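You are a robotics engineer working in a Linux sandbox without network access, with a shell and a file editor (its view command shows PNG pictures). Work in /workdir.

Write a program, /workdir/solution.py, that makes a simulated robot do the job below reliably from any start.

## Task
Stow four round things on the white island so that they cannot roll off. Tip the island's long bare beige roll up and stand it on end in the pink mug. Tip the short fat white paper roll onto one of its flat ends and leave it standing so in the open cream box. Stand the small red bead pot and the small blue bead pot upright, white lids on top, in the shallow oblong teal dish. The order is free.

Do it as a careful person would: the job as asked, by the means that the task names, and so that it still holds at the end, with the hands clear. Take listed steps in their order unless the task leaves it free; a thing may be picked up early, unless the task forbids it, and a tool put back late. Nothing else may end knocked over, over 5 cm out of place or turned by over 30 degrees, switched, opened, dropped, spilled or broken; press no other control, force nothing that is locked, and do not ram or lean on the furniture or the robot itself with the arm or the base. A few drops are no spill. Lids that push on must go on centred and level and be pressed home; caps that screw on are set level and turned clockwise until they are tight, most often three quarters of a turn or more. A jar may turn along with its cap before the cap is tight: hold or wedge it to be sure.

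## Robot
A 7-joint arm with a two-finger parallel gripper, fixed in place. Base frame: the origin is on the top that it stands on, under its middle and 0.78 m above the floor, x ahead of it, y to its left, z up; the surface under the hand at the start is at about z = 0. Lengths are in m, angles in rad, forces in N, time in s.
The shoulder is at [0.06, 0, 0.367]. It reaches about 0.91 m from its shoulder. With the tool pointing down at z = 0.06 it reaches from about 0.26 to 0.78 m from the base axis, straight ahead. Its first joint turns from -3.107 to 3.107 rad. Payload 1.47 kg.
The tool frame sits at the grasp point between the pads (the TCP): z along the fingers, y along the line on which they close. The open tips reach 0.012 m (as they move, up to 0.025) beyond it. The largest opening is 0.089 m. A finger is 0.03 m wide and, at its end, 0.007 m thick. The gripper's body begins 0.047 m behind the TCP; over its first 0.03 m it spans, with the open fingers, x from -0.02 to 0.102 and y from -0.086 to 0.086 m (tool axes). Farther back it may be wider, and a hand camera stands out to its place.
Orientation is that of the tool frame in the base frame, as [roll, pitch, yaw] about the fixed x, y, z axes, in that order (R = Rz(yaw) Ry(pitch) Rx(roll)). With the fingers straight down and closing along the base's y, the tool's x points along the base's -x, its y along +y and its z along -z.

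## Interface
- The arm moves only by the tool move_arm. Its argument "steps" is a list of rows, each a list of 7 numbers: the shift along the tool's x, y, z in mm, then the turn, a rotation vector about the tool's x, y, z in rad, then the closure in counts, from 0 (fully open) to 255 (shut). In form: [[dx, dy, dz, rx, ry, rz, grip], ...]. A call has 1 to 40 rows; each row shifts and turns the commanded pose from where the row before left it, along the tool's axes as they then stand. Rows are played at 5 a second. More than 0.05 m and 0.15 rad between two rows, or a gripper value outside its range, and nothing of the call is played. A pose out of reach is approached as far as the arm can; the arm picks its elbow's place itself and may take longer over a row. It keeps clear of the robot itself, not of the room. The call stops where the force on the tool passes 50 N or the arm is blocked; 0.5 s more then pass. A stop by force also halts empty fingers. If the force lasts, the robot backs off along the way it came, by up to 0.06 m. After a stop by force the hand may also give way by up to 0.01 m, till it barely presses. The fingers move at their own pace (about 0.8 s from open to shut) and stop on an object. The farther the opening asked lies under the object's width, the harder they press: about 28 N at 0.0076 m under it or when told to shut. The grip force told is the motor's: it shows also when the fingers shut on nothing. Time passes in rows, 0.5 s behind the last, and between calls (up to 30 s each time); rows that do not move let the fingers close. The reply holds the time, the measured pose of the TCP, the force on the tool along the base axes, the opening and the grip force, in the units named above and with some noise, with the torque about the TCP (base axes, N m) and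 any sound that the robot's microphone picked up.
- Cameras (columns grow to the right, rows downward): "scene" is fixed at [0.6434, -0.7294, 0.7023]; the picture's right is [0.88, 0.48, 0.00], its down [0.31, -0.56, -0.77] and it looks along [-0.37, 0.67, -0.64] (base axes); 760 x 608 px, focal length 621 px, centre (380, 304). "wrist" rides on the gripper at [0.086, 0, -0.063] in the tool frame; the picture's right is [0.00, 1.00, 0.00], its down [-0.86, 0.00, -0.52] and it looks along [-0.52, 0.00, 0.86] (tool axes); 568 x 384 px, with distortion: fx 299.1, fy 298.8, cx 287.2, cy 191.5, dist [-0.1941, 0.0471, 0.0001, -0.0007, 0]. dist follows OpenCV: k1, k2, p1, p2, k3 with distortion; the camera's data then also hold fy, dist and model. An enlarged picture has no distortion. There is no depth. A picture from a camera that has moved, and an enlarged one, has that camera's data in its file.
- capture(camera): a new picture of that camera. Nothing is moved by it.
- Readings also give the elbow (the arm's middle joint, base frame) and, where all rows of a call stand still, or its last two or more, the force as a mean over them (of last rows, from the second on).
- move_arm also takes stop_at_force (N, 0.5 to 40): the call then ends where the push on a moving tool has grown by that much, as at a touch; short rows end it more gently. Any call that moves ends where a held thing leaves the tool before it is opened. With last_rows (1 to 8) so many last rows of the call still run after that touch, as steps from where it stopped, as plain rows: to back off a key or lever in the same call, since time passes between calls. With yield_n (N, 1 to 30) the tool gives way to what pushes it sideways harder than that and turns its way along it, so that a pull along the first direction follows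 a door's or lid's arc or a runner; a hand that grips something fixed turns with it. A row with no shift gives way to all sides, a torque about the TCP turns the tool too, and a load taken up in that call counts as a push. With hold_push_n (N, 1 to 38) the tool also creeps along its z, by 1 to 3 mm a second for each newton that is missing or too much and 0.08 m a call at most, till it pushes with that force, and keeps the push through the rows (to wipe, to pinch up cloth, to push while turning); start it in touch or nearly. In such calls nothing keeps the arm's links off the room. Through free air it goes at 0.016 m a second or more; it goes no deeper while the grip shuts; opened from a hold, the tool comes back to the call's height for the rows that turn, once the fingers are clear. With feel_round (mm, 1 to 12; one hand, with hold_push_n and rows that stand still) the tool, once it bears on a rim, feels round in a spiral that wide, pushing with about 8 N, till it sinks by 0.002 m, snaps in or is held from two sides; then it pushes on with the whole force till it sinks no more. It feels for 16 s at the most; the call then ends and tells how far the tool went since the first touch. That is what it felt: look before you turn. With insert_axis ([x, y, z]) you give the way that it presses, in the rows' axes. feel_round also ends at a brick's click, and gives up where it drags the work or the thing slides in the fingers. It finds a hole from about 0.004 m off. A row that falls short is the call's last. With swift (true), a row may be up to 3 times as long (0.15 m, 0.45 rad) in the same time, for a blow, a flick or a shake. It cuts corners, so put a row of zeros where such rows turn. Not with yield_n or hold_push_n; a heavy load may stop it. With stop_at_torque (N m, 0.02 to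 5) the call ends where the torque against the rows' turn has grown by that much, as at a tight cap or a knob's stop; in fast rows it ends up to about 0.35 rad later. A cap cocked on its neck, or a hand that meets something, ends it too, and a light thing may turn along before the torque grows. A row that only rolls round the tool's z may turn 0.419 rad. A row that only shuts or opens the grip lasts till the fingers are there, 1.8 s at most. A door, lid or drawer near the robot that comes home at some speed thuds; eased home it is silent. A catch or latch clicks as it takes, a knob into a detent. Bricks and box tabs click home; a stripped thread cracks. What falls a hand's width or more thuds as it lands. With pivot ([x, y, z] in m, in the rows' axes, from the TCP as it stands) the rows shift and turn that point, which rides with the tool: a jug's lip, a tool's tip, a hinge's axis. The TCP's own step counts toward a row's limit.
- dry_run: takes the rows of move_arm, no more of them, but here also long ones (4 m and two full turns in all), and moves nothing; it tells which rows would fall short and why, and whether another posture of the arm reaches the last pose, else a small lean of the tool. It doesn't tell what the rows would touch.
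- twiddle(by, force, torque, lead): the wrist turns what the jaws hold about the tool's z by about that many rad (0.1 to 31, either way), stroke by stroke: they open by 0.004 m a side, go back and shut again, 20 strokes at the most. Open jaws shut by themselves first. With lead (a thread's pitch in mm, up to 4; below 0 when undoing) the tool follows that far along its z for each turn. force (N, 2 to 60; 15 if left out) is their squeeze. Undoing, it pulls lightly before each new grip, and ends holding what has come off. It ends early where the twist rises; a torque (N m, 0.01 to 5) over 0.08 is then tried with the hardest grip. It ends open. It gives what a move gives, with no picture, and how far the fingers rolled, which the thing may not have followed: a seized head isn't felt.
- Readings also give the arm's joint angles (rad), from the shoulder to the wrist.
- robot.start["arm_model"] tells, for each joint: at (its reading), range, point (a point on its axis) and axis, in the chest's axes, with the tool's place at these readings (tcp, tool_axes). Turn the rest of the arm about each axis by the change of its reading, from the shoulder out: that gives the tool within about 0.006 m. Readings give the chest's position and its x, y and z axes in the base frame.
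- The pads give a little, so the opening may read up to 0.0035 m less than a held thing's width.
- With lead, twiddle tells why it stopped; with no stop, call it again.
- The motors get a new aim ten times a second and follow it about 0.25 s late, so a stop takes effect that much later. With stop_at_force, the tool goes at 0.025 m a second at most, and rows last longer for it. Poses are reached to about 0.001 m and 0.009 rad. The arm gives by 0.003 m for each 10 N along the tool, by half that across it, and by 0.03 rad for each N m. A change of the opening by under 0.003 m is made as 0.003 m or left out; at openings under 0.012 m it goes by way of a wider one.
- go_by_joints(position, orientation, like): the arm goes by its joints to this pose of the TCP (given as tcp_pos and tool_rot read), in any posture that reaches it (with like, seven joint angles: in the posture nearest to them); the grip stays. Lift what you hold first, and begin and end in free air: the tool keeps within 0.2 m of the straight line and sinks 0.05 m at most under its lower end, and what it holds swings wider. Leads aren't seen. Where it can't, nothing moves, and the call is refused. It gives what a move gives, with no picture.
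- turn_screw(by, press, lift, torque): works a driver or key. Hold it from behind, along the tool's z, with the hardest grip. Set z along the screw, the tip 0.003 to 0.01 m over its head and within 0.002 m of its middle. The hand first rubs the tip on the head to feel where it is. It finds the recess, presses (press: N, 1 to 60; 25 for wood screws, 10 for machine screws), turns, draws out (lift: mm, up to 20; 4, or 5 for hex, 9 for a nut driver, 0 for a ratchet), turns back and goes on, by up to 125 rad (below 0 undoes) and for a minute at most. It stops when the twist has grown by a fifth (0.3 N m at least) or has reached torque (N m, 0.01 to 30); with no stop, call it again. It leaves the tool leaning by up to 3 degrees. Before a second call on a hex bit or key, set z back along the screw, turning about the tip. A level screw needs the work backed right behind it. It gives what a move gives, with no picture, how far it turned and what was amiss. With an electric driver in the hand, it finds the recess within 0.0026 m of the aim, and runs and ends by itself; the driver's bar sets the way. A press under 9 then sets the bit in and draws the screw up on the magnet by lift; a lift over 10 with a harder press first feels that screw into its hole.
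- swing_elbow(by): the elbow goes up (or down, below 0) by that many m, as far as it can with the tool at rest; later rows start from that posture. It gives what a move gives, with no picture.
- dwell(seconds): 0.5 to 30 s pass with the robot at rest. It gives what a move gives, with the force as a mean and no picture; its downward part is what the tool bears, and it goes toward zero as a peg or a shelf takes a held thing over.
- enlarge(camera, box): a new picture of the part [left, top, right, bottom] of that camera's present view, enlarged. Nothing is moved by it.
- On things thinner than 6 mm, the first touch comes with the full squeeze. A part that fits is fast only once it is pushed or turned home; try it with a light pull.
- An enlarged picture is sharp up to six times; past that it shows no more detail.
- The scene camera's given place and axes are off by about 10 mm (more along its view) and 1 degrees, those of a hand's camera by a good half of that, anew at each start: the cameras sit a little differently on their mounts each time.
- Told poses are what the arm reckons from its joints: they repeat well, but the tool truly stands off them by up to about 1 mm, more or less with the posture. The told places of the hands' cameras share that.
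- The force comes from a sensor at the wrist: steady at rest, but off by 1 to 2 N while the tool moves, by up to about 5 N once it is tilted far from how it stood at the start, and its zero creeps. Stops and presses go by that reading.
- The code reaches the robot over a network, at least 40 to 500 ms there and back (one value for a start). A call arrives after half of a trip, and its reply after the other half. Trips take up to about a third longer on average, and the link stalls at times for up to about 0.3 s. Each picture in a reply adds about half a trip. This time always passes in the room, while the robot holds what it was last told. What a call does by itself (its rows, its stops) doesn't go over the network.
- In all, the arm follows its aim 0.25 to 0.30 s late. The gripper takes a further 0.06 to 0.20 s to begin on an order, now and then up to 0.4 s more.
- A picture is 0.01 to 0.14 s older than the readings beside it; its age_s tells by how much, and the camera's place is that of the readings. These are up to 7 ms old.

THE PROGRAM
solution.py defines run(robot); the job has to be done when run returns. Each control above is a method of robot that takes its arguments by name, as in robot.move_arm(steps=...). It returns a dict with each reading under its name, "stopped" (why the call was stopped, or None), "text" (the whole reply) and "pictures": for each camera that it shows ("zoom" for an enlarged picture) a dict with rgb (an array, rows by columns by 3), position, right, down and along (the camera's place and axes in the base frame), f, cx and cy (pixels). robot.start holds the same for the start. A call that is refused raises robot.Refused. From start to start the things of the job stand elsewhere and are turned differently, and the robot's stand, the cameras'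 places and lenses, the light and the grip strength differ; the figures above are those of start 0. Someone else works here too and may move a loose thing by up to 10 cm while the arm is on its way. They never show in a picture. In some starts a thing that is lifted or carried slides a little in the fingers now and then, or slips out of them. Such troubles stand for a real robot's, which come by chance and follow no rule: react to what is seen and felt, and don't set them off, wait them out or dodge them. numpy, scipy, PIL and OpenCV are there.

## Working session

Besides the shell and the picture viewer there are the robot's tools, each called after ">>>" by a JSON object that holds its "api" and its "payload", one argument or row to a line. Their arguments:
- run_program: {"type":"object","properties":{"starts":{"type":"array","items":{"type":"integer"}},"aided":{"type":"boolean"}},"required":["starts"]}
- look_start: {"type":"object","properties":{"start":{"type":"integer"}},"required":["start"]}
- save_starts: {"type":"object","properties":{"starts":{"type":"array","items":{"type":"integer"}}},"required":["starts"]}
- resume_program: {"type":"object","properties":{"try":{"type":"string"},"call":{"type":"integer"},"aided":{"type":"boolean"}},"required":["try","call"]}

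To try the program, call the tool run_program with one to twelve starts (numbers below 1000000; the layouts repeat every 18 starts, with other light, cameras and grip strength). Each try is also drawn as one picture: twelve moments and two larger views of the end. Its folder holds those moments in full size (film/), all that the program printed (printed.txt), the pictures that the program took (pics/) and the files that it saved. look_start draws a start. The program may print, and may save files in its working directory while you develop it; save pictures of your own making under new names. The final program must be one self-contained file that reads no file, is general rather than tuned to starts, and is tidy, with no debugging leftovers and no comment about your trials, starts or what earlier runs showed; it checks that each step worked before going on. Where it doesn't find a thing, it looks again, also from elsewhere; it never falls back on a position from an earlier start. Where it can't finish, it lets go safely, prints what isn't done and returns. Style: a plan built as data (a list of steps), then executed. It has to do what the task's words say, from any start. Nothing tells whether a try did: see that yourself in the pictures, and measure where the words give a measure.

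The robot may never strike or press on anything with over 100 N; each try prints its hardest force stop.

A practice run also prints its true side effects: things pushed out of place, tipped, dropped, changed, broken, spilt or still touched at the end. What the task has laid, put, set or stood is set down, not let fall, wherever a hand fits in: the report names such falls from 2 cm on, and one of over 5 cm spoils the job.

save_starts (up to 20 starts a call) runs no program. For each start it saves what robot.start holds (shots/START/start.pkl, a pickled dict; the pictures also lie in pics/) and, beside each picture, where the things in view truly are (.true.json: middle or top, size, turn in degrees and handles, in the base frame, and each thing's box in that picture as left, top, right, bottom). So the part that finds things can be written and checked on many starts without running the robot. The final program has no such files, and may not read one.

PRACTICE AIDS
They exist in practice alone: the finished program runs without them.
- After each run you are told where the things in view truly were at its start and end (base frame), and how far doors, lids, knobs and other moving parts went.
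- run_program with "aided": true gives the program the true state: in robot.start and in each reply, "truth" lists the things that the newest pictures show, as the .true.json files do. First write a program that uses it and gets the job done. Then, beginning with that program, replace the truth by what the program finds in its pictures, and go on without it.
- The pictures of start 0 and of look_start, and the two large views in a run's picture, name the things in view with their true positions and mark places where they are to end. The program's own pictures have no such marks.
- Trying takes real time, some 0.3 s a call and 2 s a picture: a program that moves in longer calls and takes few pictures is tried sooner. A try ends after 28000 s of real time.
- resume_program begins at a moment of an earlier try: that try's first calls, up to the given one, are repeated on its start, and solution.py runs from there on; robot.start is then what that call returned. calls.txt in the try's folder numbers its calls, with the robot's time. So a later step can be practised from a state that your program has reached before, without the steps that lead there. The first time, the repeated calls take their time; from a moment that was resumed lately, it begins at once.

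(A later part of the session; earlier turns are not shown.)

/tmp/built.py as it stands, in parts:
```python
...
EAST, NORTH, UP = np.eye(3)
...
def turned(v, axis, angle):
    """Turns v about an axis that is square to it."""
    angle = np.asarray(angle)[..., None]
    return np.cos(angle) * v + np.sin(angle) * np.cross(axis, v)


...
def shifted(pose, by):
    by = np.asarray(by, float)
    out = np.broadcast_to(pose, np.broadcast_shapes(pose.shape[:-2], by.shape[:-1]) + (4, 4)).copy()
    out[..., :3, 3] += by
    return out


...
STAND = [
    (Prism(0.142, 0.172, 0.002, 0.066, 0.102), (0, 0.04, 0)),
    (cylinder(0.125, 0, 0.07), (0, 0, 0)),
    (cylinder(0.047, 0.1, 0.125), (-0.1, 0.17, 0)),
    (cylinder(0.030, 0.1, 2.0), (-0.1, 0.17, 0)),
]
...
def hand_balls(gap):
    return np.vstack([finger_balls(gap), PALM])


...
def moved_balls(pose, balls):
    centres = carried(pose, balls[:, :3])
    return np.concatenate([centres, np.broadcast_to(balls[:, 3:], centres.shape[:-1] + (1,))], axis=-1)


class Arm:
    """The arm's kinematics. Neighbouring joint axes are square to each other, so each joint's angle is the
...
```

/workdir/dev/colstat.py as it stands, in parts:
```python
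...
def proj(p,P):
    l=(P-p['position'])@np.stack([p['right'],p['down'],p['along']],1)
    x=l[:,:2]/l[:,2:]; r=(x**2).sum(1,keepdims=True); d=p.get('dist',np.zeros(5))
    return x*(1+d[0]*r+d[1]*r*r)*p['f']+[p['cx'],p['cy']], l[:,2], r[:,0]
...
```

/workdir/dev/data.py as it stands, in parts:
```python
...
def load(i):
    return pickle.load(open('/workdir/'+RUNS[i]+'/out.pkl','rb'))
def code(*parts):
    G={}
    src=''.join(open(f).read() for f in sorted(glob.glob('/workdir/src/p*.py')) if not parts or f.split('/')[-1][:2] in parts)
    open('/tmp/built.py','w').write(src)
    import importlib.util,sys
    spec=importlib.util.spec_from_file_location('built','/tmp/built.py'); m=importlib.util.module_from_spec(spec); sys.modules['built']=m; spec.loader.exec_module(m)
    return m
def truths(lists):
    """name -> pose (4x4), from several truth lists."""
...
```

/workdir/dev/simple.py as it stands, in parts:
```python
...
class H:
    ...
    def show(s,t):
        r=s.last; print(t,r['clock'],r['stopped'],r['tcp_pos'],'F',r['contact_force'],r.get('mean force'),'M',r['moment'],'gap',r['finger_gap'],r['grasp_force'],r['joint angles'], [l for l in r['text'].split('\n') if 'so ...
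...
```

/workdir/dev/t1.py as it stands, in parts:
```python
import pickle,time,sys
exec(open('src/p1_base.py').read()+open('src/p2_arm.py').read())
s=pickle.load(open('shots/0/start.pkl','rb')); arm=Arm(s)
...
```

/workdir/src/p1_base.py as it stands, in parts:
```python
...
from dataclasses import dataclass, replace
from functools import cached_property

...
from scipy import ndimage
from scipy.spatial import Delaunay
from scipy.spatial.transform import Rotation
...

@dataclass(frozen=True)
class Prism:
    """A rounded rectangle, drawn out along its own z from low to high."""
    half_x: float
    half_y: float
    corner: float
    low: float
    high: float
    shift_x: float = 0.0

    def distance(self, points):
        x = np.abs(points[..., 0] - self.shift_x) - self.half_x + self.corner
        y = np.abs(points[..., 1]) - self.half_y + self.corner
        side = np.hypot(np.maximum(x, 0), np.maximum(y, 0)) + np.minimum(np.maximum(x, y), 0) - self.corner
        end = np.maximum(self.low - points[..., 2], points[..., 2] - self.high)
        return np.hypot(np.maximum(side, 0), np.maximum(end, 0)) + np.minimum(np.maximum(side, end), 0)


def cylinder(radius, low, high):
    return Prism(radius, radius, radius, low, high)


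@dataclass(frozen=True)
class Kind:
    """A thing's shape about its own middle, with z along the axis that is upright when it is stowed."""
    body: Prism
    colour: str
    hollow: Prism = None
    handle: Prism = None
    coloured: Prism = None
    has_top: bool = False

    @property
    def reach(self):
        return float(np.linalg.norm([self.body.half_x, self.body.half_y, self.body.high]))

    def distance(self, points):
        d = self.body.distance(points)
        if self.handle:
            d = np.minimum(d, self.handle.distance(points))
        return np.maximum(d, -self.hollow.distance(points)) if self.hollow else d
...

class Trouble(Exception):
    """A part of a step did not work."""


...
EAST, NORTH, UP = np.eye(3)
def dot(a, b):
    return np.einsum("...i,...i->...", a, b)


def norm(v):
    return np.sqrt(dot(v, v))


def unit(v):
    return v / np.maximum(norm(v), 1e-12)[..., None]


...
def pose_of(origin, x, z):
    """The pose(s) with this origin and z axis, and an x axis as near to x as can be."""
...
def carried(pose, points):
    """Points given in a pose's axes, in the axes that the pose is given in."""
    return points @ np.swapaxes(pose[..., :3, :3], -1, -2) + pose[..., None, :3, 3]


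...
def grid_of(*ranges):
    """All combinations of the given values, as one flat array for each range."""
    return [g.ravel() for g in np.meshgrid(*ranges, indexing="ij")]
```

View /workdir/pics/w.png

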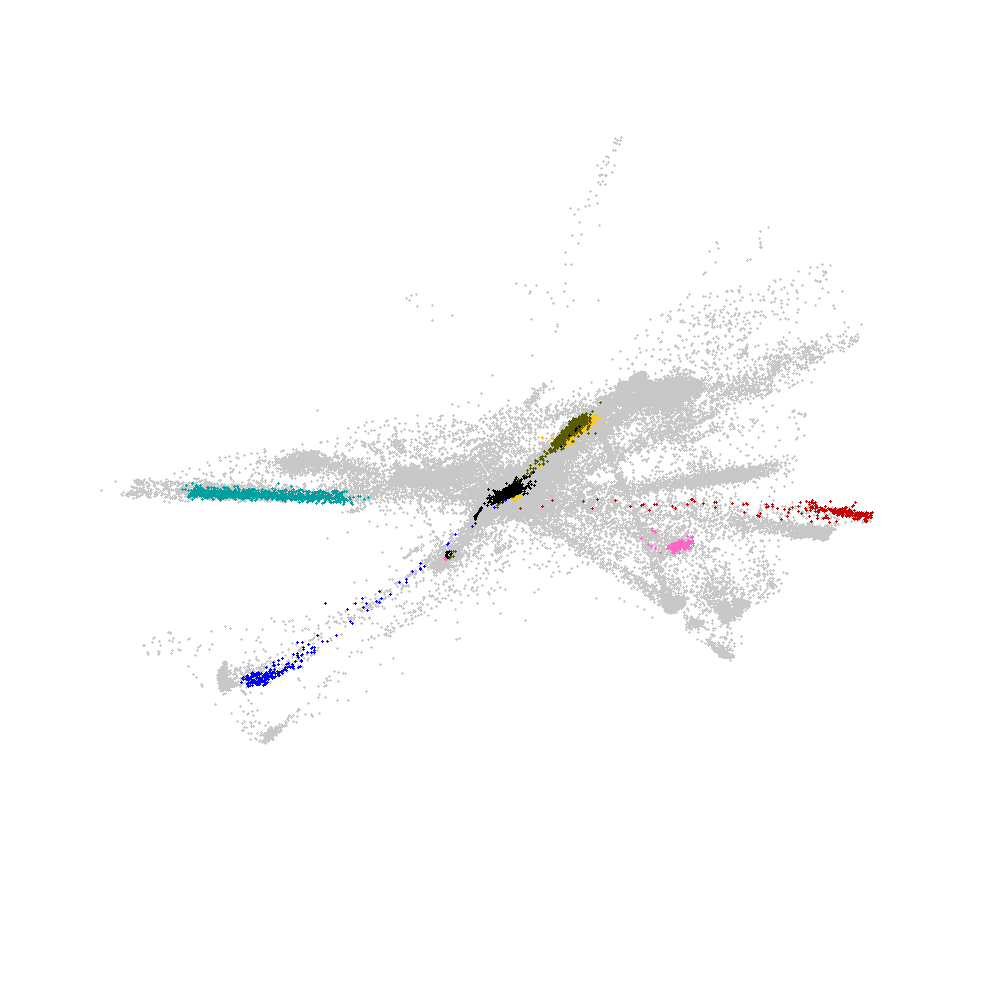

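```bash
cd /workdir; python3 - <<'E'
import re
s=open('src/p1_base.py').read()
a=s.index('@dataclass(frozen=True)\nclass Prism'); b=s.index('class Trouble')
s=s[:a]+'''@dataclass(frozen=True)
class Prism:
    """A rounded rectangle, drawn out along its own z from low to high."""
    half_x: float
    half_y: float
    corner: float
    low: float
    high: float
    shift_x: float = 0.0

    def distance(self, points):
        x = np.abs(points[..., 0] - self.shift_x) - self.half_x + self.corner
        y = np.abs(points[..., 1]) - self.half_y + self.corner
        side = np.hypot(np.maximum(x, 0), np.maximum(y, 0)) + np.minimum(np.maximum(x, y), 0) - self.corner
        end = np.maximum(self.low - points[..., 2], points[..., 2] - self.high)
        return np.hypot(np.maximum(side, 0), np.maximum(end, 0)) + np.minimum(np.maximum(side, end), 0)

    def outline(self, count):
        """Evenly spaced points round the rectangle, anticlockwise, and their outward normals."""
        angles = (np.arange(360) + 0.5) * np.pi / 180
        normals = np.column_stack([np.cos(angles), np.sin(angles)])
        points = np.sign(normals) * [self.half_x - self.corner, self.half_y - self.corner] + self.corner * normals
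        gone = np.cumsum(norm(points - np.roll(points, 1, axis=0)))
        at = (np.arange(count) + 0.5) * gone[-1] / count
        points, normals = (np.column_stack([np.interp(at, gone, c, period=gone[-1]) for c in v.T])
                           for v in (points, normals))
        return points + [self.shift_x, 0], normals


def cylinder(radius, low, high):
    return Prism(radius, radius, radius, low, high)


@dataclass(frozen=True)
class Part:
    """A part of a thing as a camera sees it: the colours of its side and ends (None where they don't show)."""
    shape: Prism
    side: str = None
    bottom: str = None
    top: str = None
    edged: bool = True


@dataclass(frozen=True)
class Kind:
    """A thing's shape about its own middle, with z along the axis that is upright when it is stowed.
    A turn about z by period leaves it as it was; a period of 0 means that any turn does."""
    body: Prism
    parts: tuple
    period: float = 0.0
    hollow: Prism = None
    handle: Prism = None
    has_lid: bool = False

    @property
    def reach(self):
        return float(np.linalg.norm([self.body.half_x, self.body.half_y, self.body.high]))

    def distance(self, points):
        d = self.body.distance(points)
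        if self.handle:
            d = np.minimum(d, self.handle.distance(points))
        return np.maximum(d, -self.hollow.distance(points)) if self.hollow else d


def plain(body, colour, *details, **options):
    return Kind(body, (Part(body, colour, colour, colour), *details), **options)


def bead_pot(colour):
    parts = Part(cylinder(0.017, -0.032, 0.021), colour, colour), Part(cylinder(0.018, 0.021, 0.032), "grey", top="grey")
    return Kind(cylinder(0.018, -0.032, 0.032), parts, has_lid=True)


def mug():
    body, handle = cylinder(0.039, -0.0475, 0.0475), Prism(0.020, 0.007, 0.004, -0.028, 0.038, 0.057)
    parts = Part(body, "pink", top="grey"), Part(replace(handle, half_y=0.004, high=0.03), top="pink", edged=False)
    return Kind(body, parts, 2 * np.pi, cylinder(0.035, -0.0405, 1), handle)


KINDS = {
    "dish": plain(Prism(0.085, 0.065, 0.012, -0.0125, 0.0125), "teal", period=np.pi,
                  hollow=Prism(0.080, 0.060, 0.008, -0.0085, 1)),
    "mug": mug(),
    "box": plain(Prism(0.055, 0.055, 0.003, -0.0225, 0.0225), "beige", period=np.pi / 2,
                 hollow=Prism(0.052, 0.052, 0.001, -0.0195, 1)),
    "red pot": bead_pot("red"),
    "blue pot": bead_pot("blue"),
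    "long roll": plain(cylinder(0.021, -0.135, 0.135), "beige"),
    "paper roll": plain(cylinder(0.033, -0.040, 0.040), "white"),
}


'''+s[b:]
s=s.replace('from functools import cached_property','from functools import cache, cached_property')
s=s.replace('from scipy.spatial import Delaunay','from scipy.optimize import least_squares\nfrom scipy.spatial import Delaunay')
open('src/p1_base.py','w').write(s)
E
cat > src/p3_vision.py <<'E'
# ---------------------------------------------------------------------------------------------- pictures

# Hue and its leeway in degrees, and the least and the most saturation, once the picture is white-balanced.
COLOURS = {
    "teal": (179, 8, 0.22, 0.75),
    "pink": (-14, 7, 0.17, 0.43),
    "beige": (44, 13, 0.09, 0.27),
    "red": (-2, 8, 0.33, 0.90),
    "blue": (-143, 10, 0.28, 0.75),
    "white": (0, 999, -1, 0.07),
    "grey": (0, 999, -1, 0.15),
}


def blurred(image, sigma):
    return cv2.GaussianBlur(image, (0, 0), sigma) if sigma > 0.3 else image


def ramp(value, middle, width):
    return np.clip(0.5 + (value - middle) / width, 0, 1)


def white_balanced(rgb):
    pixels = rgb[::3, ::3].reshape(-1, 3).astype(np.float32)
    pixels = pixels[(pixels.max(axis=1) < 250) & (pixels.min(axis=1) > 60)]
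    tints, cast = np.log(pixels / pixels.mean(axis=1, keepdims=True)), np.zeros(3)
    for leeway in (0.18, 0.08, 0.04, 0.03):
        alike = tints[np.abs(tints - cast).max(axis=1) < leeway]
        cast = np.median(alike, axis=0) if len(alike) > 100 else cast
    return (rgb / np.exp(cast)).astype(np.float32)


@cache
def skin_balls(shape, spacing):
    """Balls that cover a shape's surface."""
    body = getattr(shape, "body", shape)
    wide = max(body.half_x, body.half_y) + (0.04 if getattr(shape, "handle", None) else 0) + spacing
    across = np.arange(-wide, wide, spacing)
    points = np.column_stack(grid_of(across, across, np.arange(body.low, min(body.high, 0.9) + spacing, spacing)))
    points = points[np.abs(shape.distance(points) + 0.25 * spacing) < 0.55 * spacing]
    return np.column_stack([points, np.full(len(points), 0.75 * spacing)])


class Picture:
    """One picture with its camera, and with the balls that fill the robot as it stood at the time."""

    def __init__(self, camera, data, robot_balls, corrections):
        self.camera, self.robot_balls, self.corrections = camera, robot_balls, corrections
        self.told = pose_of(data["position"], data["right"], data["along"])
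        self.focal = np.array([data["f"], data.get("fy", data["f"])], np.float32)
        self.centre = np.array([data["cx"], data["cy"]], np.float32)
        self.lens = np.array(data.get("dist", np.zeros(5)), np.float32)
        self.rgb = white_balanced(data["rgb"])
        self.size = self.rgb.shape[:2]

    @property
    def pose(self):
        return self.told @ self.corrections[self.camera]

    def pixels(self, local):
        """Where points given in the camera's axes show: columns and rows."""
        depth = np.maximum(local[..., 2], 1e-3)
        x, y = local[..., 0] / depth, local[..., 1] / depth
        r2 = np.minimum(x * x + y * y, 2.4)
        scale = 1 + r2 * (self.lens[0] + r2 * (self.lens[1] + r2 * self.lens[4]))
        return x * scale * self.focal[0] + self.centre[0], y * scale * self.focal[1] + self.centre[1]

    def project(self, points):
        local = (points - self.pose[:3, 3]) @ self.pose[:3, :3]
        return *self.pixels(local), local[..., 2]

    def read(self, image, u, v):
        """An image's values at these pixels; zero outside it."""
        flat = [np.resize(np.asarray(c, np.float32), (np.size(c) // 1024 + 1, 1024)) for c in (u, v)]
        values = cv2.remap(image, *flat, cv2.INTER_LINEAR).reshape((-1,) + image.shape[2:])
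        return values[:np.size(u)].reshape(np.shape(u) + image.shape[2:])

    def depths(self, balls, depths=None):
        """A depth image of some balls."""
        depths = np.full(self.size, 9, np.float32) if depths is None else depths
        u, v, depth = self.project(balls[:, :3])
        radius = balls[:, 3] * self.focal[0] / np.maximum(depth, 0.02)
        shows = (depth > 0.03) & (np.abs(u - self.centre[0]) < 500 + radius) & (np.abs(v - self.centre[1]) < 400 + radius)
        drawn = np.full(self.size, 9, np.float32)
        for k in np.flatnonzero(shows)[np.argsort(-depth[shows])]:
            cv2.circle(drawn, (round(u[k]), round(v[k])), round(radius[k]), float(depth[k]), -1)
        return np.minimum(depths, drawn)

    def robot_depths(self):
        stand = [skin_balls(prism, 0.016) + [*at, 0] for prism, at in STAND]
        return self.depths(np.vstack([self.robot_balls + [0, 0, 0, 0.005]] + stand))

    def colour(self, name):
        """How well each pixel fits a colour, from 0 to 1."""
        hue, leeway, least, most = COLOURS[name]
        angle, saturation = self.chroma
        return (ramp(leeway - np.abs((angle - hue + 180) % 360 - 180), 0, leeway)
                * ramp(saturation, least, 0.5 * abs(least)) * ramp(most - saturation, 0, 0.06))

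    @cached_property
    def chroma(self):
        red, green, blue = cv2.split(blurred(self.rgb, 0.8))
        a, b = red - (green + blue) / 2, 0.866 * (green - blue)
        return np.degrees(np.arctan2(b, a)), np.hypot(a, b) / (np.maximum(np.maximum(red, green), blue) + 10)

    @cached_property
    def edges(self):
        """Each pixel's edge as a vector at twice the angle of its normal, of length 1 on a clear edge's ridge."""
        smooth = blurred(self.rgb, 0.9)
        dx, dy = (cv2.Sobel(smooth, cv2.CV_32F, *way, scale=1 / 8) for way in ((1, 0), (0, 1)))
        xx, yy, xy = dot(dx, dx), dot(dy, dy), dot(dx, dy)
        energy = xx + yy
        noise = np.percentile(energy[::3, ::3][smooth[::3, ::3].max(axis=-1) < 245], 25)
        peak = cv2.dilate(energy, np.ones((3, 3), np.uint8))
        return np.dstack([xx - yy, 2 * xy]) * (energy / (peak + 6 * noise + 1) / (peak + 1e-3))[..., None]


# ---------------------------------------------------------------------------------------------- matching shapes

class Sight:
    """One picture made ready for matching one kind of thing, with the balls of what may hide that thing."""

    def __init__(self, picture, kind, others):
        self.picture, self.kind = picture, kind
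        self.depths = picture.depths(others, picture.robot_depths())
        names = {colour for part in kind.parts for colour in (part.side, part.bottom, part.top) if colour}
        self.sharp = {"edges": picture.edges, **{name: picture.colour(name) for name in names}}
        self.maps = {}

    def blurred_maps(self, sigma):
        sigma = round(1.5 ** round(np.log(max(sigma, 0.5)) / np.log(1.5)), 2)
        if sigma not in self.maps:
            self.maps[sigma] = {name: blurred(image, sigma) * (np.hypot(1, 0.9 * sigma) if name == "edges" else 1)
                                for name, image in self.sharp.items()}
        return self.maps[sigma]

    def match(self, poses, blur, count):
        """For each pose, the sums of weights and of weighted matches (n, 2, 4) over what would show of the
        thing's edges, its own colour, its other colours and its surroundings; and the share that would show."""
        picture, own = self.picture, self.kind.parts[0].side
        frames = (np.linalg.inv(picture.pose) @ poses).astype(np.float32)
        eye = -np.einsum("nij,ni->nj", frames[:, :3, :3], frames[:, :3, 3])
        scale = picture.focal[0] / np.maximum(frames[:, 2, 3], 0.05)
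        maps = self.blurred_maps(blur * np.median(scale))
        middle = picture.pixels(frames[:, None, :3, 3])
        sums, whole = np.zeros((len(poses), 2, 4)), np.zeros(len(poses))

        def located(points):
            local = carried(frames, points.astype(np.float32))
            u, v = picture.pixels(local)
            return u, v, (picture.read(self.depths, u, v) > local[..., 2] - 0.004) & (local[..., 2] > 0.03)

        def add(slot, weights, values):
            sums[:, 0, slot] += weights.sum(axis=1)
            sums[:, 1, slot] += dot(weights, values)

        def add_edge(u, v, shows, du, dv, faces, bounds):
            length = np.hypot(du, dv) + 1e-6
            nu, nv = dv / length, -du / length
            field = picture.read(maps["edges"], u, v)
            add(0, length * faces * shows, field[..., 0] * (nu * nu - nv * nv) + field[..., 1] * 2 * nu * nv)
            whole[:] += (length * faces).sum(axis=1)
            out = np.sign(nu * (u - middle[0]) + nv * (v - middle[1])) * (2 + (0.004 + 1.5 * blur) * scale[:, None])
            add(3, length * bounds * shows, picture.read(maps[own], u + out * nu, v + out * nv))

        def add_face(colour, points, area, normals):
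            way = eye[:, None] - points
            u, v, shows = located(points)
            add(1 if colour == own else 2, shows * np.maximum(dot(unit(way), normals), 0) * area * scale[:, None] ** 2,
                picture.read(maps[colour], u, v))

        for part in self.kind.parts:
            shape = part.shape
            ring, normals = shape.outline(count)
            girth, height = norm(ring - np.roll(ring, 1, axis=0)).sum(), shape.high - shape.low
            facing = dot(eye[:, None, :2] - ring, normals) > 0
            levels = int(np.clip(count * height / girth, 2, count / 2))
            heights = shape.low + (np.arange(levels) + 0.5) * height / levels
            for z, sign, colour in ((shape.low, -1, part.bottom), (shape.high, 1, part.top)):
                if colour:
                    inner = np.vstack([(ring[k::2] - ring.mean(axis=0)) * s for k, s in ((0, 0.4), (1, 0.8))])
                    add_face(colour, np.column_stack([inner + ring.mean(axis=0), np.full(count, z)]),
                             3.5 * shape.half_x * shape.half_y / count, sign * UP)
                if part.edged:
                    u, v, shows = located(np.column_stack([ring, np.full(count, z)]))
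                    du, dv = ((np.roll(c, -1, axis=1) - np.roll(c, 1, axis=1)) / 2 for c in (u, v))
                    open_end = (sign * (eye[:, 2:] - z) > 0) & bool(colour)
                    add_edge(u, v, shows, du, dv, facing | open_end, facing != open_end)
            if part.side:
                k, z = grid_of(np.arange(0, count, 2), heights[levels // 4::max(levels // 2, 1)] if levels < 6 else heights[::2])
                add_face(part.side, np.column_stack([ring[k], z]), girth * height / len(k),
                         np.column_stack([normals[k], 0 * z]))
            if part.edged:
                fine = shape.outline(64)[0]
                way, ahead = fine - eye[:, None, :2], -eye[:, None, :2]
                bearing = np.arctan2(ahead[..., 0] * way[..., 1] - ahead[..., 1] * way[..., 0], dot(ahead, way))
                outside = facing.any(axis=1, keepdims=True)
                for k in (bearing.argmin(axis=1), bearing.argmax(axis=1)):
                    u, v, shows = located(np.dstack(np.broadcast_arrays(fine[k, :1], fine[k, 1:], heights)))
                    add_edge(u, v, shows, np.gradient(u, axis=1), np.gradient(v, axis=1), outside, outside)
        return sums, sums[:, 0, 0] / np.maximum(whole, 1e-6)
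E
cat > dev/v7.py <<'E'
import sys,time; sys.path.insert(0,'/workdir/dev')
from data import *
import cv2
m=code('p1','p2','p3')
def pics(i,corr=None):
    s,out=load(i); arm=m.Arm(s); corr=corr or {'scene':np.eye(4),'wrist':np.eye(4)}
    P=[]
    for c,p,q,t in out:
        tool,links=arm.body(np.array(q))
        P.append(m.Picture(c,p,np.vstack([links,m.moved_balls(tool,m.hand_balls(m.OPEN_GAP))]),corr))
    return s,P,truths([o[3] for o in out])[0],corr
if __name__=='__main__':
    ims=[]
    for i,k in((8,2),(10,3),(0,3),(5,3)):
        s,P,T,corr=pics(i); p=P[k]
        t=time.time(); d=p.robot_depths(); t1=time.time()-t
        e=p.edges; mag=np.hypot(e[...,0],e[...,1]); ang=np.arctan2(e[...,1],e[...,0])
        hsv=np.dstack([(ang/np.pi*90+90),np.full_like(mag,255),mag*255]).astype(np.uint8)
        a=np.clip(p.rgb,0,255).astype(np.uint8); a[d<9,1]//=2
        c=np.dstack([p.colour('red')+p.colour('pink')*.7+p.colour('beige')*.6,p.colour('teal')+p.colour('beige')*.6,p.colour('blue')+p.colour('pink')*.7])+p.colour('white')[...,None]*.2
        ims.append(np.hstack([a,cv2.cvtColor(hsv,cv2.COLOR_HSV2RGB),(np.clip(c,0,1)*255).astype(np.uint8)]))
        print(t1)
    cv2.imwrite('pics/w.png',np.vstack(ims)[...,::-1])
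E
python3 dev/v7.py
```

```text
0.008573293685913086
0.0078887939453125
0.007243156433105469
0.0052683353424072266
```

View /workdir/pics/w.png

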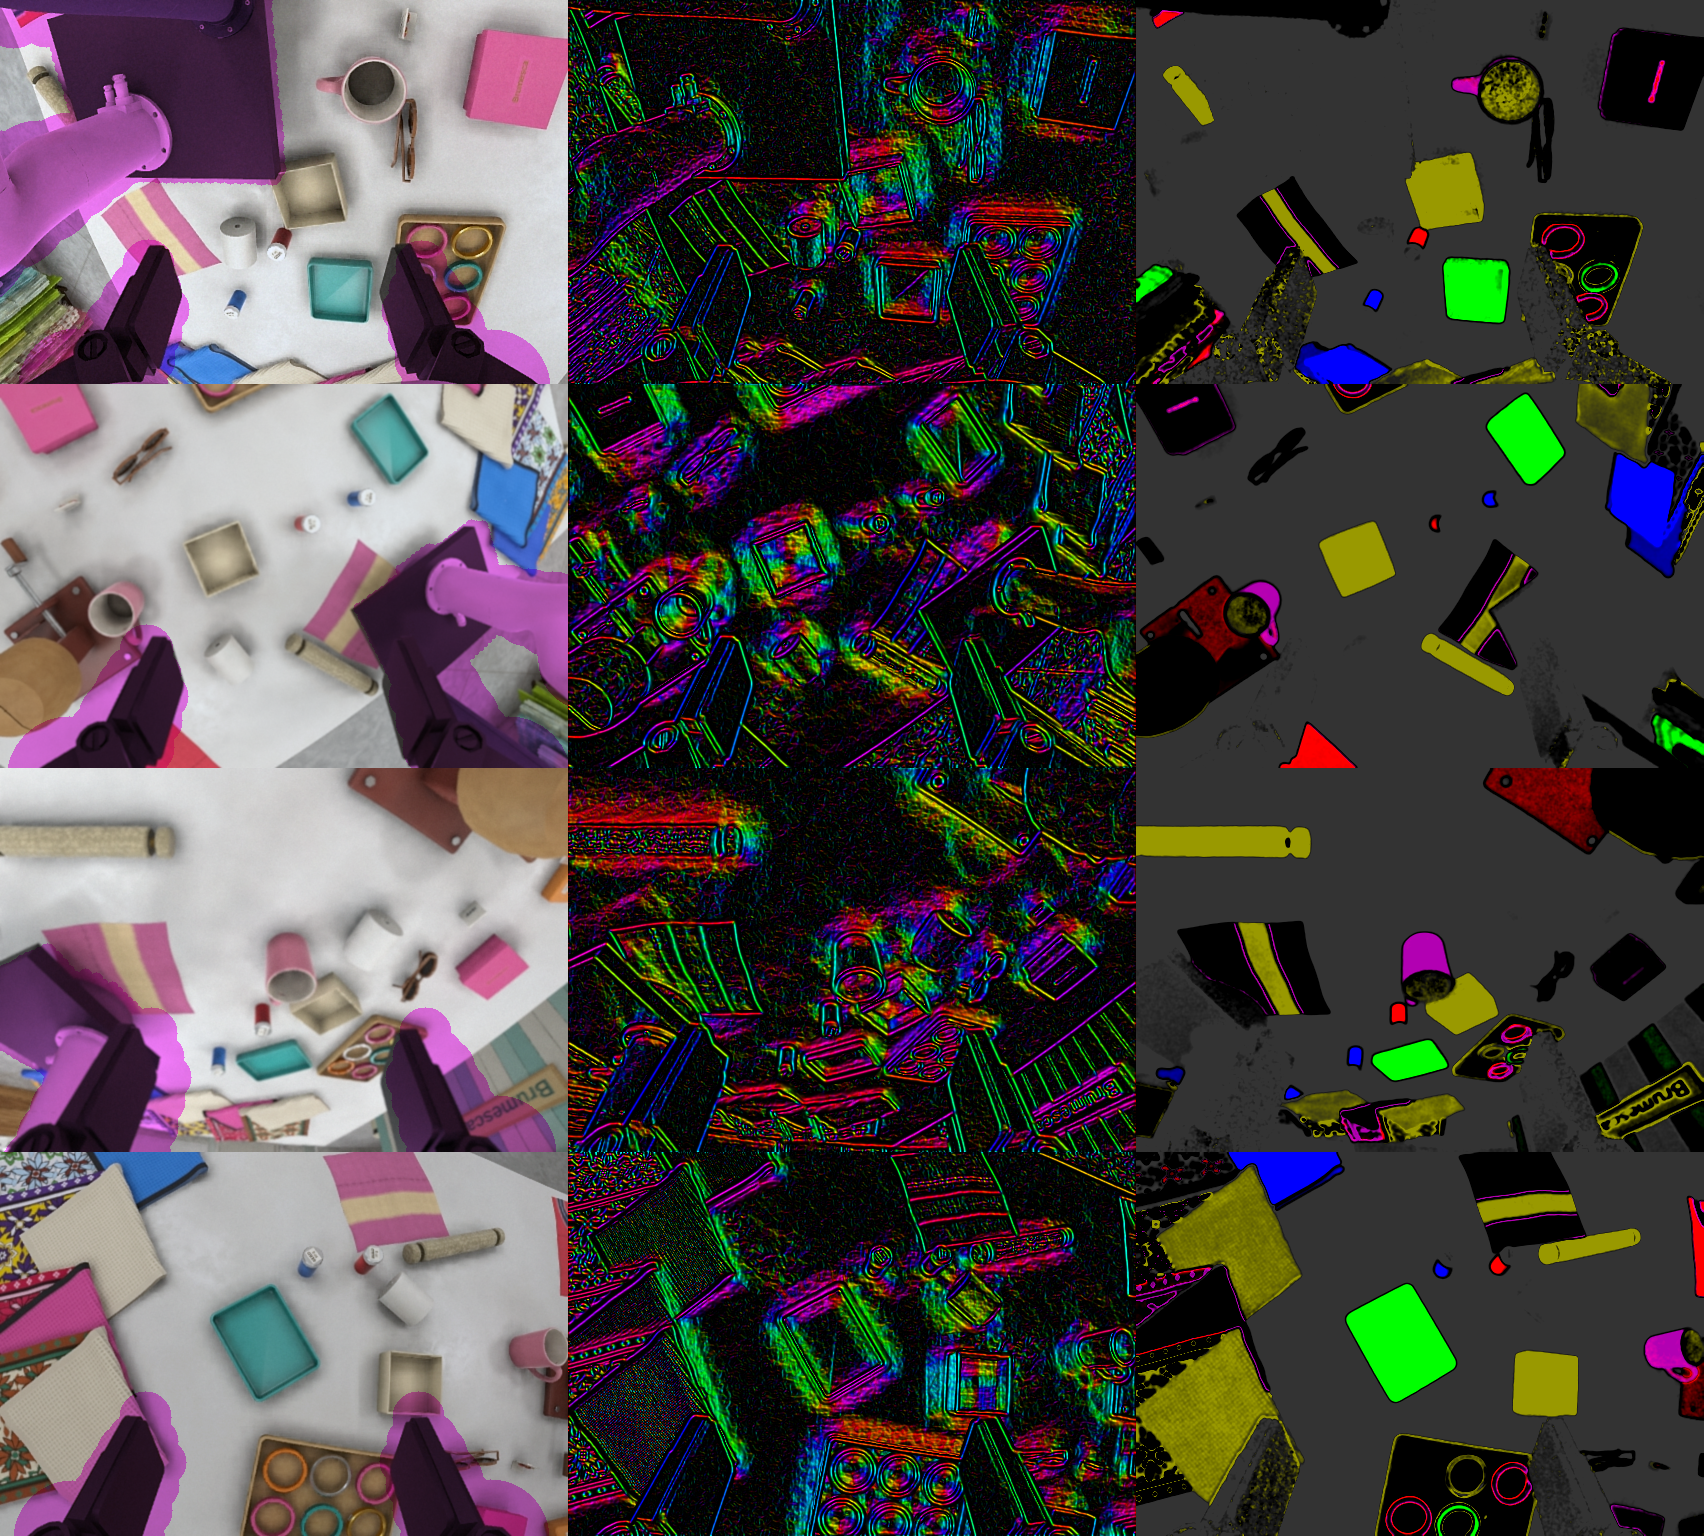

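```bash
cd /workdir; python3 - <<'E'
s=open('src/p3_vision.py').read()
a=s.index('        smooth = blurred(self.rgb, 0.9)'); b=s.index('# ----',a)
s=s[:a]+'''        smooth = blurred(self.rgb, 1.0)
        dx, dy = (cv2.Sobel(smooth, cv2.CV_32F, *way, scale=1 / 8) for way in ((1, 0), (0, 1)))
        xx, yy, xy = dot(dx, dx), dot(dy, dy), dot(dx, dy)
        slope = np.sqrt(xx + yy) + 1e-3
        noise = np.percentile(slope[::3, ::3][smooth[::3, ::3].max(axis=-1) < 245], 25)
        shading = cv2.morphologyEx(blurred(slope, 0.8), cv2.MORPH_OPEN, np.ones((7, 7), np.uint8))
        ridge = np.maximum(slope - shading, 0) ** 2
        clear = ridge / (cv2.dilate(ridge, np.ones((3, 3), np.uint8)) + 4 * noise ** 2 + 0.5)
        return np.dstack([xx - yy, 2 * xy]) * (clear / slope ** 2)[..., None]


'''+s[b:]
s=s.replace('''    "grey": (0, 999, -1, 0.15),''','''    "grey": (0, 999, -1, 0.20),''')
s+='''
    def judge(self, poses, blur=0.0, count=24):
        """For each pose, how well the picture fits it (0 to 1) and how much that counts (0 to 1)."""
        sums, share = self.match(poses, blur, count)
        weights, matches = sums[:, 0] + 1e-6, sums[:, 1]
        edges = np.clip(matches[:, 0] / weights[:, 0] + 0.03, 0, 1)
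        colours = (3 * matches[:, 1] + matches[:, 2]) / (3 * weights[:, 1] + weights[:, 2])
        if self.kind.parts[0].side == "white":
            fit = colours * 1.5 * edges
        else:
            fit = colours * (1 - matches[:, 3] / weights[:, 3]) * (0.4 + 0.9 * edges)
        return fit, share ** 2 * np.minimum(weights[:, 0] / 150, 1)


FAIR_FIT = 0.3


def evidence(sights, poses, blur=0.0, count=24):
    """How much the pictures speak for each pose (above 0) or against it."""
    total = np.zeros(len(poses))
    for sight in sights:
        u, v, depth = sight.picture.project(poses[:, :3, 3])
        near = np.flatnonzero((depth > 0.04) & (np.abs(u - sight.picture.centre[0]) < 0.65 * sight.picture.size[1])
                              & (np.abs(v - sight.picture.centre[1]) < 0.7 * sight.picture.size[0]))
        for some in np.array_split(near, len(near) // 3000 + 1) if len(near) else []:
            fit, weight = sight.judge(poses[some], blur, count)
            total[some] += weight * (fit - FAIR_FIT)
    return total


def nudged(pose, twists):
    """A pose, shifted by twists[:, :3] and turned about its own origin by twists[:, 3:]."""
    poses = shifted(pose, twists[:, :3])
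    poses[:, :3, :3] = Rotation.from_rotvec(twists[:, 3:]).as_matrix() @ pose[:3, :3]
    return poses


def sliding(kind, by):
    """The twists by which a thing that rests on a level top is uncertain, if its place is so by a length."""
    turn = by / max(kind.body.half_x, kind.body.high) * (4 if kind.handle else 1)
    return np.diag([by, by, 0, 0, 0, turn])


def refined(sights, pose, freedom, rounds=7):
    """The pose that fits best within a few times the twists that are the rows of freedom, and its evidence."""
    rng, size = np.random.default_rng(0), norm(freedom[:, :3]).max()
    middle, spread = np.zeros(len(freedom)), np.eye(len(freedom))
    for k in range(rounds):
        tries = rng.multivariate_normal(middle, spread, 14 * int(freedom.any(axis=1).sum()) + 6)
        tries[0] = middle
        blur = 0.6 * size * 0.5 ** k
        best = tries[np.argsort(-evidence(sights, nudged(pose, tries @ freedom), blur))[:len(tries) // 6]]
        middle = np.average(best, axis=0, weights=np.arange(len(best), 0, -1))
        spread = 0.7 * np.cov(best.T) + 0.25 * spread
    pose = nudged(pose, middle[None] @ freedom)
    return pose[0], evidence(sights, pose)[0]


def resting_poses(kind, way, step):
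    """A thing's poses at the origin of a level top, standing, lying or upside down, step apart at its rim."""
    body = kind.body
    if way == "lying":
        period, radius = (2 if kind.has_lid else 1) * np.pi, body.high
    else:
        period, radius = (0 if kind.handle else kind.period), body.half_x
    headings = turned(EAST, UP, np.linspace(0, period, int(period * radius / step) + 1, endpoint=False))
    if way == "lying":
        return pose_of(body.corner * UP, UP, headings)
    return pose_of(body.high * UP, headings, UP if way == "standing" else -UP)


def search(sights, places, ways, step, most=4):
    """The poses, best first and with their evidence, at which a thing may rest near some of these places."""
    kind, found = sights[0].kind, []
    for way in ways:
        rests = resting_poses(kind, way, step)
        likely = np.zeros(len(places))
        for sight in sights:
            u, v, depth = sight.picture.project(places + rests[0, :3, 3])
            colour = sight.blurred_maps(0.008 * sight.picture.focal[0] / np.median(np.abs(depth)))[kind.parts[0].side]
            likely = np.maximum(likely, sight.picture.read(colour, u, v) * (depth > 0))
        poses = shifted(rests, places[likely > (0.6 if kind.reach > 0.05 and not kind.handle else 0.08), None]).reshape(-1, 4, 4)
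        scores = evidence(sights, poses, 0.4 * step, 12)
        for _ in range(most if len(poses) else 0):
            best = poses[np.argmax(scores)]
            scores[norm(poses[:, :3, 3] - best[:3, 3]) < 0.04] = -np.inf
            found.append(refined(sights, best, sliding(kind, 0.6 * step)))
    return sorted(found, key=lambda item: -item[1])
'''
open('src/p3_vision.py','w').write(s)
E
cat > dev/v8.py <<'E'
from v7 import *
STEP={'dish':.014,'mug':.012,'box':.012,'red pot':.008,'blue pot':.008,'long roll':.014,'paper roll':.010}
for i in map(int,sys.argv[1:]):
    s,P,T,corr=pics(i)
    for k in (0,3):
      line=f'{i:2d} {P[k].camera} '
      for n,kind in m.KINDS.items():
        t=time.time()
        x,y=m.grid_of(np.arange(-.5,1.05,STEP[n]),np.arange(-.95,.95,STEP[n])); pl=np.column_stack([x,y,0*x]); pl=pl[np.hypot(x,y)<1.02]
        S=[m.Sight(P[k],kind,np.zeros((0,4)))]
        f=m.search(S,pl,['lying' if 'roll' in n else 'standing'],STEP[n])
        d=[np.linalg.norm(p[:2,3]-T[n][:2,3]) for p,e in f]
        good=[e for (p,e),dd in zip(f,d) if dd<0.06]; bad=[e for (p,e),dd in zip(f,d) if dd>=0.06]
        line+=f'|{n[:4]} {max(good,default=-1):5.2f} {max(bad,default=-1):5.2f} {time.time()-t:.1f}s'
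      print(line,flush=True)
E
export OMP_NUM_THREADS=1 OPENBLAS_NUM_THREADS=1; (python3 dev/v8.py 0 1 2 3 4 5 6 7 8 > /tmp/a.txt 2>&1 &  sleep 1; python3 dev/v8.py 9 10 11 12 13 14 15 16 17 > /tmp/b.txt 2>&1; wait); cat /tmp/a.txt /tmp/b.txt
```

```text
 0 scene |dish  0.51 -1.00 0.2s|mug  0.37 -1.00 0.2s|box  0.49  0.03 0.1s|red   0.29  0.01 0.2s|blue  0.31 -0.00 0.2s|long  0.49  0.23 0.2s|pape  0.33  0.15 1.1s
 0 wrist |dish  0.44 -1.00 0.1s|mug  0.49 -0.02 0.1s|box  0.40  0.02 0.1s|red   0.28  0.00 0.1s|blue  0.22  0.00 0.1s|long  0.34  0.24 0.2s|pape  0.41  0.14 0.9s
 1 scene |dish  0.69 -1.00 0.2s|mug  0.40 -1.00 0.1s|box  0.44 -1.00 0.1s|red   0.32  0.02 0.2s|blue  0.50 -0.19 0.2s|long  0.67  0.32 0.2s|pape  0.33  0.20 1.1s
 1 wrist |dish  0.51 -1.00 0.1s|mug -1.00  0.00 0.1s|box  0.47  0.03 0.1s|red  -1.00  0.01 0.1s|blue  0.14 -1.00 0.1s|long  0.59  0.27 0.2s|pape  0.46  0.12 0.5s
 2 scene |dish  0.54 -1.00 0.2s|mug  0.32  0.00 0.1s|box  0.50  0.04 0.1s|red   0.15  0.00 0.2s|blue  0.13  0.07 0.2s|long  0.66  0.13 0.2s|pape  0.58  0.26 1.1s
 2 wrist |dish  0.52 -1.00 0.1s|mug  0.46  0.00 0.1s|box  0.43 -0.01 0.1s|red   0.26  0.07 0.2s|blue  0.19  0.05 0.2s|long  0.41  0.00 0.2s|pape -1.00  0.25 0.9s
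 3 scene |dish  0.56 -1.00 0.1s|mug  0.42  0.01 0.2s|box  0.42  0.03 0.1s|red   0.23  0.02 0.2s|blue  0.19 -1.00 0.2s|long  0.63  0.17 0.2s|pape  0.57  0.33 1.4s
 3 wrist |dish -0.02  0.00 0.1s|mug  0.46 -0.01 0.1s|box  0.42 -1.00 0.1s|red   0.15  0.01 0.2s|blue  0.13 -1.00 0.1s|long  0.36  0.25 0.1s|pape  0.24  0.27 0.6s
 4 scene |dish  0.55 -1.00 0.1s|mug  0.38  0.00 0.1s|box  0.52  0.05 0.1s|red   0.34  0.03 0.2s|blue  0.34  0.04 0.2s|long  0.48  0.01 0.2s|pape  0.38  0.27 1.4s
 4 wrist |dish  0.54 -1.00 0.1s|mug  0.28  0.00 0.1s|box  0.41  0.02 0.1s|red   0.32  0.00 0.2s|blue  0.34 -0.00 0.2s|long  0.26  0.09 0.2s|pape  0.62  0.08 0.8s
 5 scene |dish  0.60 -1.00 0.2s|mug  0.53 -0.00 0.2s|box  0.60 -1.00 0.1s|red   0.40  0.14 0.2s|blue  0.44 -1.00 0.2s|long  0.55  0.16 0.2s|pape -1.00  0.35 1.0s
 5 wrist |dish  0.67 -1.00 0.1s|mug  0.44  0.00 0.1s|box  0.41  0.08 0.1s|red   0.18  0.00 0.2s|blue  0.18 -1.00 0.1s|long  0.50  0.18 0.2s|pape  0.39  0.25 0.5s
 6 scene |dish  0.53 -1.00 0.1s|mug  0.52 -0.01 0.1s|box  0.47 -1.00 0.1s|red   0.40  0.05 0.2s|blue  0.23 -0.07 0.2s|long  0.49  0.06 0.2s|pape  0.48  0.26 1.1s
 6 wrist |dish  0.48 -1.00 0.1s|mug  0.43 -0.00 0.1s|box  0.47  0.01 0.1s|red   0.18 -0.00 0.2s|blue  0.28  0.00 0.2s|long -1.00 -0.01 0.1s|pape  0.27  0.10 0.4s
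 7 scene |dish  0.36 -1.00 0.2s|mug  0.25  0.00 0.1s|box  0.39  0.00 0.1s|red   0.23  0.05 0.2s|blue  0.27  0.00 0.2s|long  0.34  0.33 0.2s|pape  0.37  0.15 1.1s
 7 wrist |dish  0.58 -1.00 0.1s|mug  0.59  0.00 0.1s|box  0.54 -1.00 0.1s|red   0.24 -0.00 0.1s|blue  0.24 -0.01 0.1s|long  0.40  0.16 0.1s|pape  0.29  0.34 0.8s
 8 scene |dish  0.42 -1.00 0.1s|mug  0.29 -0.00 0.1s|box  0.34  0.04 0.1s|red   0.22  0.06 0.2s|blue  0.16  0.01 0.2s|long  0.27  0.19 0.2s|pape  0.39  0.38 0.8s
 8 wrist |dish  0.36 -1.00 0.1s|mug  0.29  0.00 0.1s|box  0.27  0.00 0.1s|red   0.13  0.02 0.2s|blue  0.16  0.00 0.2s|long -1.00  0.24 0.1s|pape  0.46  0.44 1.0s
 9 scene |dish  0.46 -1.00 0.2s|mug  0.44 -0.01 0.1s|box  0.51  0.05 0.1s|red   0.38  0.01 0.2s|blue  0.36 -0.19 0.2s|long  0.55  0.17 0.2s|pape  0.33  0.17 1.3s
 9 wrist |dish  0.52 -1.00 0.1s|mug  0.59  0.00 0.1s|box  0.49  0.07 0.1s|red   0.17  0.00 0.2s|blue  0.10 -1.00 0.1s|long  0.33  0.21 0.2s|pape  0.29  0.15 0.7s
10 scene |dish  0.45 -1.00 0.2s|mug  0.44 -0.00 0.1s|box  0.39 -0.00 0.1s|red   0.19  0.08 0.2s|blue  0.16  0.00 0.2s|long  0.29  0.17 0.1s|pape  0.31  0.18 1.2s
10 wrist |dish  0.55 -1.00 0.1s|mug  0.33  0.00 0.1s|box  0.47 -0.01 0.1s|red  -1.00  0.00 0.2s|blue  0.12  0.00 0.2s|long  0.30 -1.00 0.1s|pape  0.39  0.27 0.8s
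11 scene |dish  0.46  0.04 0.1s|mug  0.46 -0.00 0.1s|box  0.49  0.01 0.1s|red   0.27 -0.00 0.2s|blue  0.33 -1.00 0.2s|long  0.46  0.10 0.2s|pape  0.55  0.18 1.1s
11 wrist |dish  0.58 -1.00 0.1s|mug  0.26  0.00 0.1s|box  0.39 -0.02 0.1s|red   0.18  0.00 0.2s|blue  0.24 -1.00 0.1s|long  0.58  0.32 0.2s|pape  0.48  0.03 0.7s
12 scene |dish  0.54 -1.00 0.1s|mug  0.31  0.00 0.1s|box  0.59 -0.00 0.2s|red   0.25  0.00 0.2s|blue  0.44 -0.17 0.2s|long  0.63  0.36 0.2s|pape  0.26  0.18 0.6s
12 wrist |dish  0.50 -1.00 0.1s|mug  0.34  0.00 0.1s|box  0.54  0.02 0.1s|red  -1.00 -0.00 0.2s|blue  0.25 -1.00 0.1s|long  0.41  0.25 0.1s|pape  0.33  0.08 0.5s
13 scene |dish  0.66  0.13 0.2s|mug  0.11  0.47 0.1s|box  0.50  0.15 0.1s|red   0.38  0.00 0.2s|blue  0.24 -0.00 0.2s|long -1.00  0.49 0.2s|pape -1.00  0.24 1.4s
13 wrist |dish  0.48 -1.00 0.1s|mug  0.33 -0.00 0.1s|box  0.46 -0.02 0.1s|red   0.28 -0.00 0.2s|blue  0.25  0.00 0.2s|long -1.00  0.10 0.1s|pape  0.56  0.09 0.8s
14 scene |dish  0.39 -1.00 0.2s|mug  0.31  0.01 0.1s|box  0.44  0.05 0.2s|red   0.30  0.07 0.2s|blue  0.34 -1.00 0.2s|long  0.36  0.15 0.2s|pape  0.35  0.23 1.2s
14 wrist |dish  0.48 -1.00 0.1s|mug  0.26  0.00 0.1s|box  0.36  0.00 0.1s|red   0.12 -0.00 0.2s|blue  0.11 -1.00 0.1s|long  0.36  0.24 0.2s|pape  0.85  0.20 0.6s
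15 scene |dish  0.53 -1.00 0.2s|mug  0.07  0.61 0.1s|box  0.47  0.00 0.1s|red   0.38  0.02 0.2s|blue  0.39 -0.13 0.2s|long -1.00  0.38 0.2s|pape  0.17  0.16 1.3s
15 wrist |dish  0.43 -1.00 0.1s|mug  0.28 -0.00 0.1s|box  0.40 -0.01 0.1s|red   0.31  0.00 0.1s|blue  0.17  0.01 0.1s|long  0.21  0.23 0.1s|pape  0.33  0.17 0.8s
16 scene |dish  0.30 -1.00 0.2s|mug  0.48 -0.00 0.2s|box  0.56 -1.00 0.1s|red   0.37  0.03 0.2s|blue  0.37 -0.18 0.2s|long  0.57  0.31 0.2s|pape  0.60  0.24 1.0s
16 wrist |dish  0.39 -1.00 0.1s|mug  0.25 -0.00 0.1s|box  0.31 -0.09 0.1s|red   0.15  0.00 0.2s|blue  0.14  0.00 0.2s|long  0.34  0.09 0.1s|pape  0.40  0.14 1.0s
17 scene |dish  0.58 -1.00 0.2s|mug  0.46 -0.00 0.1s|box  0.47  0.01 0.1s|red   0.18  0.00 0.2s|blue  0.33 -1.00 0.2s|long  0.48  0.19 0.2s|pape  0.43  0.30 0.9s
17 wrist |dish  0.48 -1.00 0.1s|mug  0.38  0.00 0.1s|box  0.40  0.05 0.1s|red  -1.00  0.05 0.2s|blue  0.06 -1.00 0.1s|long  0.43  0.26 0.1s|pape  0.30  0.15 0.7s
```

```bash
cd /workdir; python3 - <<'E'
s=open('src/p1_base.py').read()
s=s.replace('''    "long roll": plain(cylinder(0.021, -0.135, 0.135), "beige"),
    "paper roll": plain(cylinder(0.033, -0.040, 0.040), "white"),''','''    "long roll": plain(cylinder(0.021, -0.135, 0.135), "beige",
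                       *(Part(cylinder(0.016, z - 0.002, z + 0.002), "dark", edged=False) for z in (-0.116, 0.116))),
    "paper roll": plain(cylinder(0.033, -0.040, 0.040), "white",
                        Part(cylinder(0.005, -0.040, 0.040), bottom="dark", top="dark", edged=False)),''')
open('src/p1_base.py','w').write(s)
s=open('src/p3_vision.py').read()
s=s.replace('''        hue, leeway, least, most = COLOURS[name]
''','''        if name == "dark":
            value = blurred(self.rgb.mean(axis=-1), 0.6)
            return ramp(1 - value / (cv2.morphologyEx(value, cv2.MORPH_CLOSE, np.ones((15, 15), np.uint8)) + 1), 0.16, 0.2)
        hue, leeway, least, most = COLOURS[name]
''')
s=s.replace('''        self.sharp = {"edges": picture.edges, **{name: picture.colour(name) for name in names}}
''','''        self.sharp = {"edges": picture.edges, **{name: picture.colour(name) for name in names}}
        odd = np.maximum(self.sharp[kind.parts[0].side], 0.5 * (1 - picture.colour("grey")))
        self.sharp["surroundings"] = np.where(self.depths < 9, 0.9, 1 - odd).astype(np.float32)
''')
s=s.replace("picture.read(maps[own], u + out * nu, v + out * nv))","picture.read(maps[\"surroundings\"], u + out * nu, v + out * nv))")
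a=s.index('        colours = (3 *'); b=s.index('        return fit, share')
s=s[:a]+'''        own, other = (matches[:, 1] + 8) / (weights[:, 1] + 12), (matches[:, 2] + 2) / (weights[:, 2] + 2)
        fit = own * (0.4 + 0.6 * other)
        if self.kind.parts[0].side == "white":
            fit *= 1.5 * edges
        else:
            fit *= matches[:, 3] / weights[:, 3] * (0.4 + 0.9 * edges)
'''+s[b:]
open('src/p3_vision.py','w').write(s)
E
sed -i 's/0\.06/0.1/g' dev/v8.py
export OMP_NUM_THREADS=1 OPENBLAS_NUM_THREADS=1; (python3 dev/v8.py 0 1 2 3 4 5 6 7 8 > /tmp/a.txt 2>&1 &  sleep 1; python3 dev/v8.py 9 10 11 12 13 14 15 16 17 > /tmp/b.txt 2>&1; wait); cat /tmp/a.txt /tmp/b.txt | sed 's/ [0-9]\.[0-9]s//g' | cut -d'|' -f1,3,5,7,8
```

```text
 0 scene |mug  0.36 -1.00|red   0.23 -0.00|long  0.43  0.00|pape -1.00  0.12
 0 wrist |mug  0.44 -0.02|red   0.23 -0.00|long  0.31 -0.01|pape  0.33  0.18
 1 scene |mug  0.34 -1.00|red   0.28  0.03|long  0.62 -0.01|pape  0.23  0.20
 1 wrist |mug -1.00  0.00|red  -1.00  0.00|long  0.54 -0.01|pape  0.36  0.13
 2 scene |mug  0.30 -0.00|red   0.07  0.00|long  0.58  0.01|pape  0.57  0.25
 2 wrist |mug  0.45  0.00|red   0.18  0.03|long  0.29  0.00|pape -1.00  0.24
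 3 scene |mug  0.34 -0.01|red   0.14  0.00|long  0.57 -0.00|pape  0.41  0.30
 3 wrist |mug  0.42 -0.00|red   0.08  0.00|long  0.25 -0.11|pape -1.00  0.26
 4 scene |mug  0.39  0.00|red   0.30  0.00|long  0.43 -0.00|pape  0.35  0.26
 4 wrist |mug -1.00  0.00|red   0.26  0.00|long  0.23 -0.00|pape  0.59  0.09
 5 scene |mug  0.36 -0.00|red   0.37  0.12|long  0.41 -0.05|pape -1.00  0.35
 5 wrist |mug  0.34  0.00|red   0.03  0.00|long  0.35  0.00|pape  0.39  0.24
 6 scene |mug  0.36 -0.01|red   0.29  0.03|long  0.45 -1.00|pape  0.45  0.25
 6 wrist |mug  0.38 -0.00|red   0.12 -0.00|long -1.00 -0.02|pape -1.00  0.08
 7 scene |mug  0.21  0.00|red   0.14  0.02|long  0.27 -0.00|pape -1.00  0.16
 7 wrist |mug  0.53 -0.00|red   0.19 -0.00|long  0.33 -0.01|pape -1.00  0.33
 8 scene |mug  0.26 -0.00|red   0.19  0.06|long  0.14  0.01|pape  0.40  0.37
 8 wrist |mug  0.25  0.00|red  -1.00  0.04|long  0.04  0.00|pape  0.46  0.43
 9 scene |mug  0.48 -0.00|red   0.33 -0.00|long  0.44 -0.01|pape -1.00  0.23
 9 wrist |mug  0.57  0.00|red   0.07  0.00|long  0.20  0.00|pape  0.29  0.13
10 scene |mug  0.23 -0.00|red   0.11  0.05|long  0.20 -1.00|pape  0.30  0.18
10 wrist |mug  0.16  0.00|red  -1.00  0.00|long  0.15 -0.04|pape  0.39  0.18
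11 scene |mug  0.40  0.00|red   0.17 -0.00|long  0.41 -0.09|pape  0.51  0.14
11 wrist |mug -1.00 -0.00|red   0.10  0.00|long  0.52 -0.09|pape  0.48  0.09
12 scene |mug  0.24  0.00|red   0.18  0.00|long  0.46  0.00|pape -1.00  0.16
12 wrist |mug -1.00  0.00|red  -1.00 -0.00|long  0.34  0.00|pape  0.32  0.07
13 scene |mug  0.35 -0.00|red   0.32  0.00|long  0.38 -0.03|pape -1.00  0.20
13 wrist |mug  0.31 -0.01|red   0.23 -0.00|long -1.00 -0.01|pape  0.39  0.17
14 scene |mug  0.31 -0.00|red   0.23 -0.00|long  0.31 -0.07|pape  0.34  0.08
14 wrist |mug  0.26  0.00|red  -1.00 -0.00|long  0.24  0.00|pape  0.85  0.21
15 scene |mug  0.61 -0.01|red   0.29  0.00|long  0.12  0.01|pape -1.00  0.15
15 wrist |mug  0.28 -0.00|red   0.27  0.00|long  0.17 -0.02|pape  0.31  0.17
16 scene |mug  0.40 -0.00|red   0.31  0.02|long  0.45 -0.01|pape  0.56  0.12
16 wrist |mug  0.16 -0.00|red   0.12  0.00|long  0.30 -0.02|pape  0.39  0.10
17 scene |mug  0.48 -0.01|red   0.13  0.00|long  0.43  0.00|pape  0.40  0.30
17 wrist |mug  0.34  0.00|red  -1.00  0.03|long  0.30  0.00|pape  0.00  0.09
```

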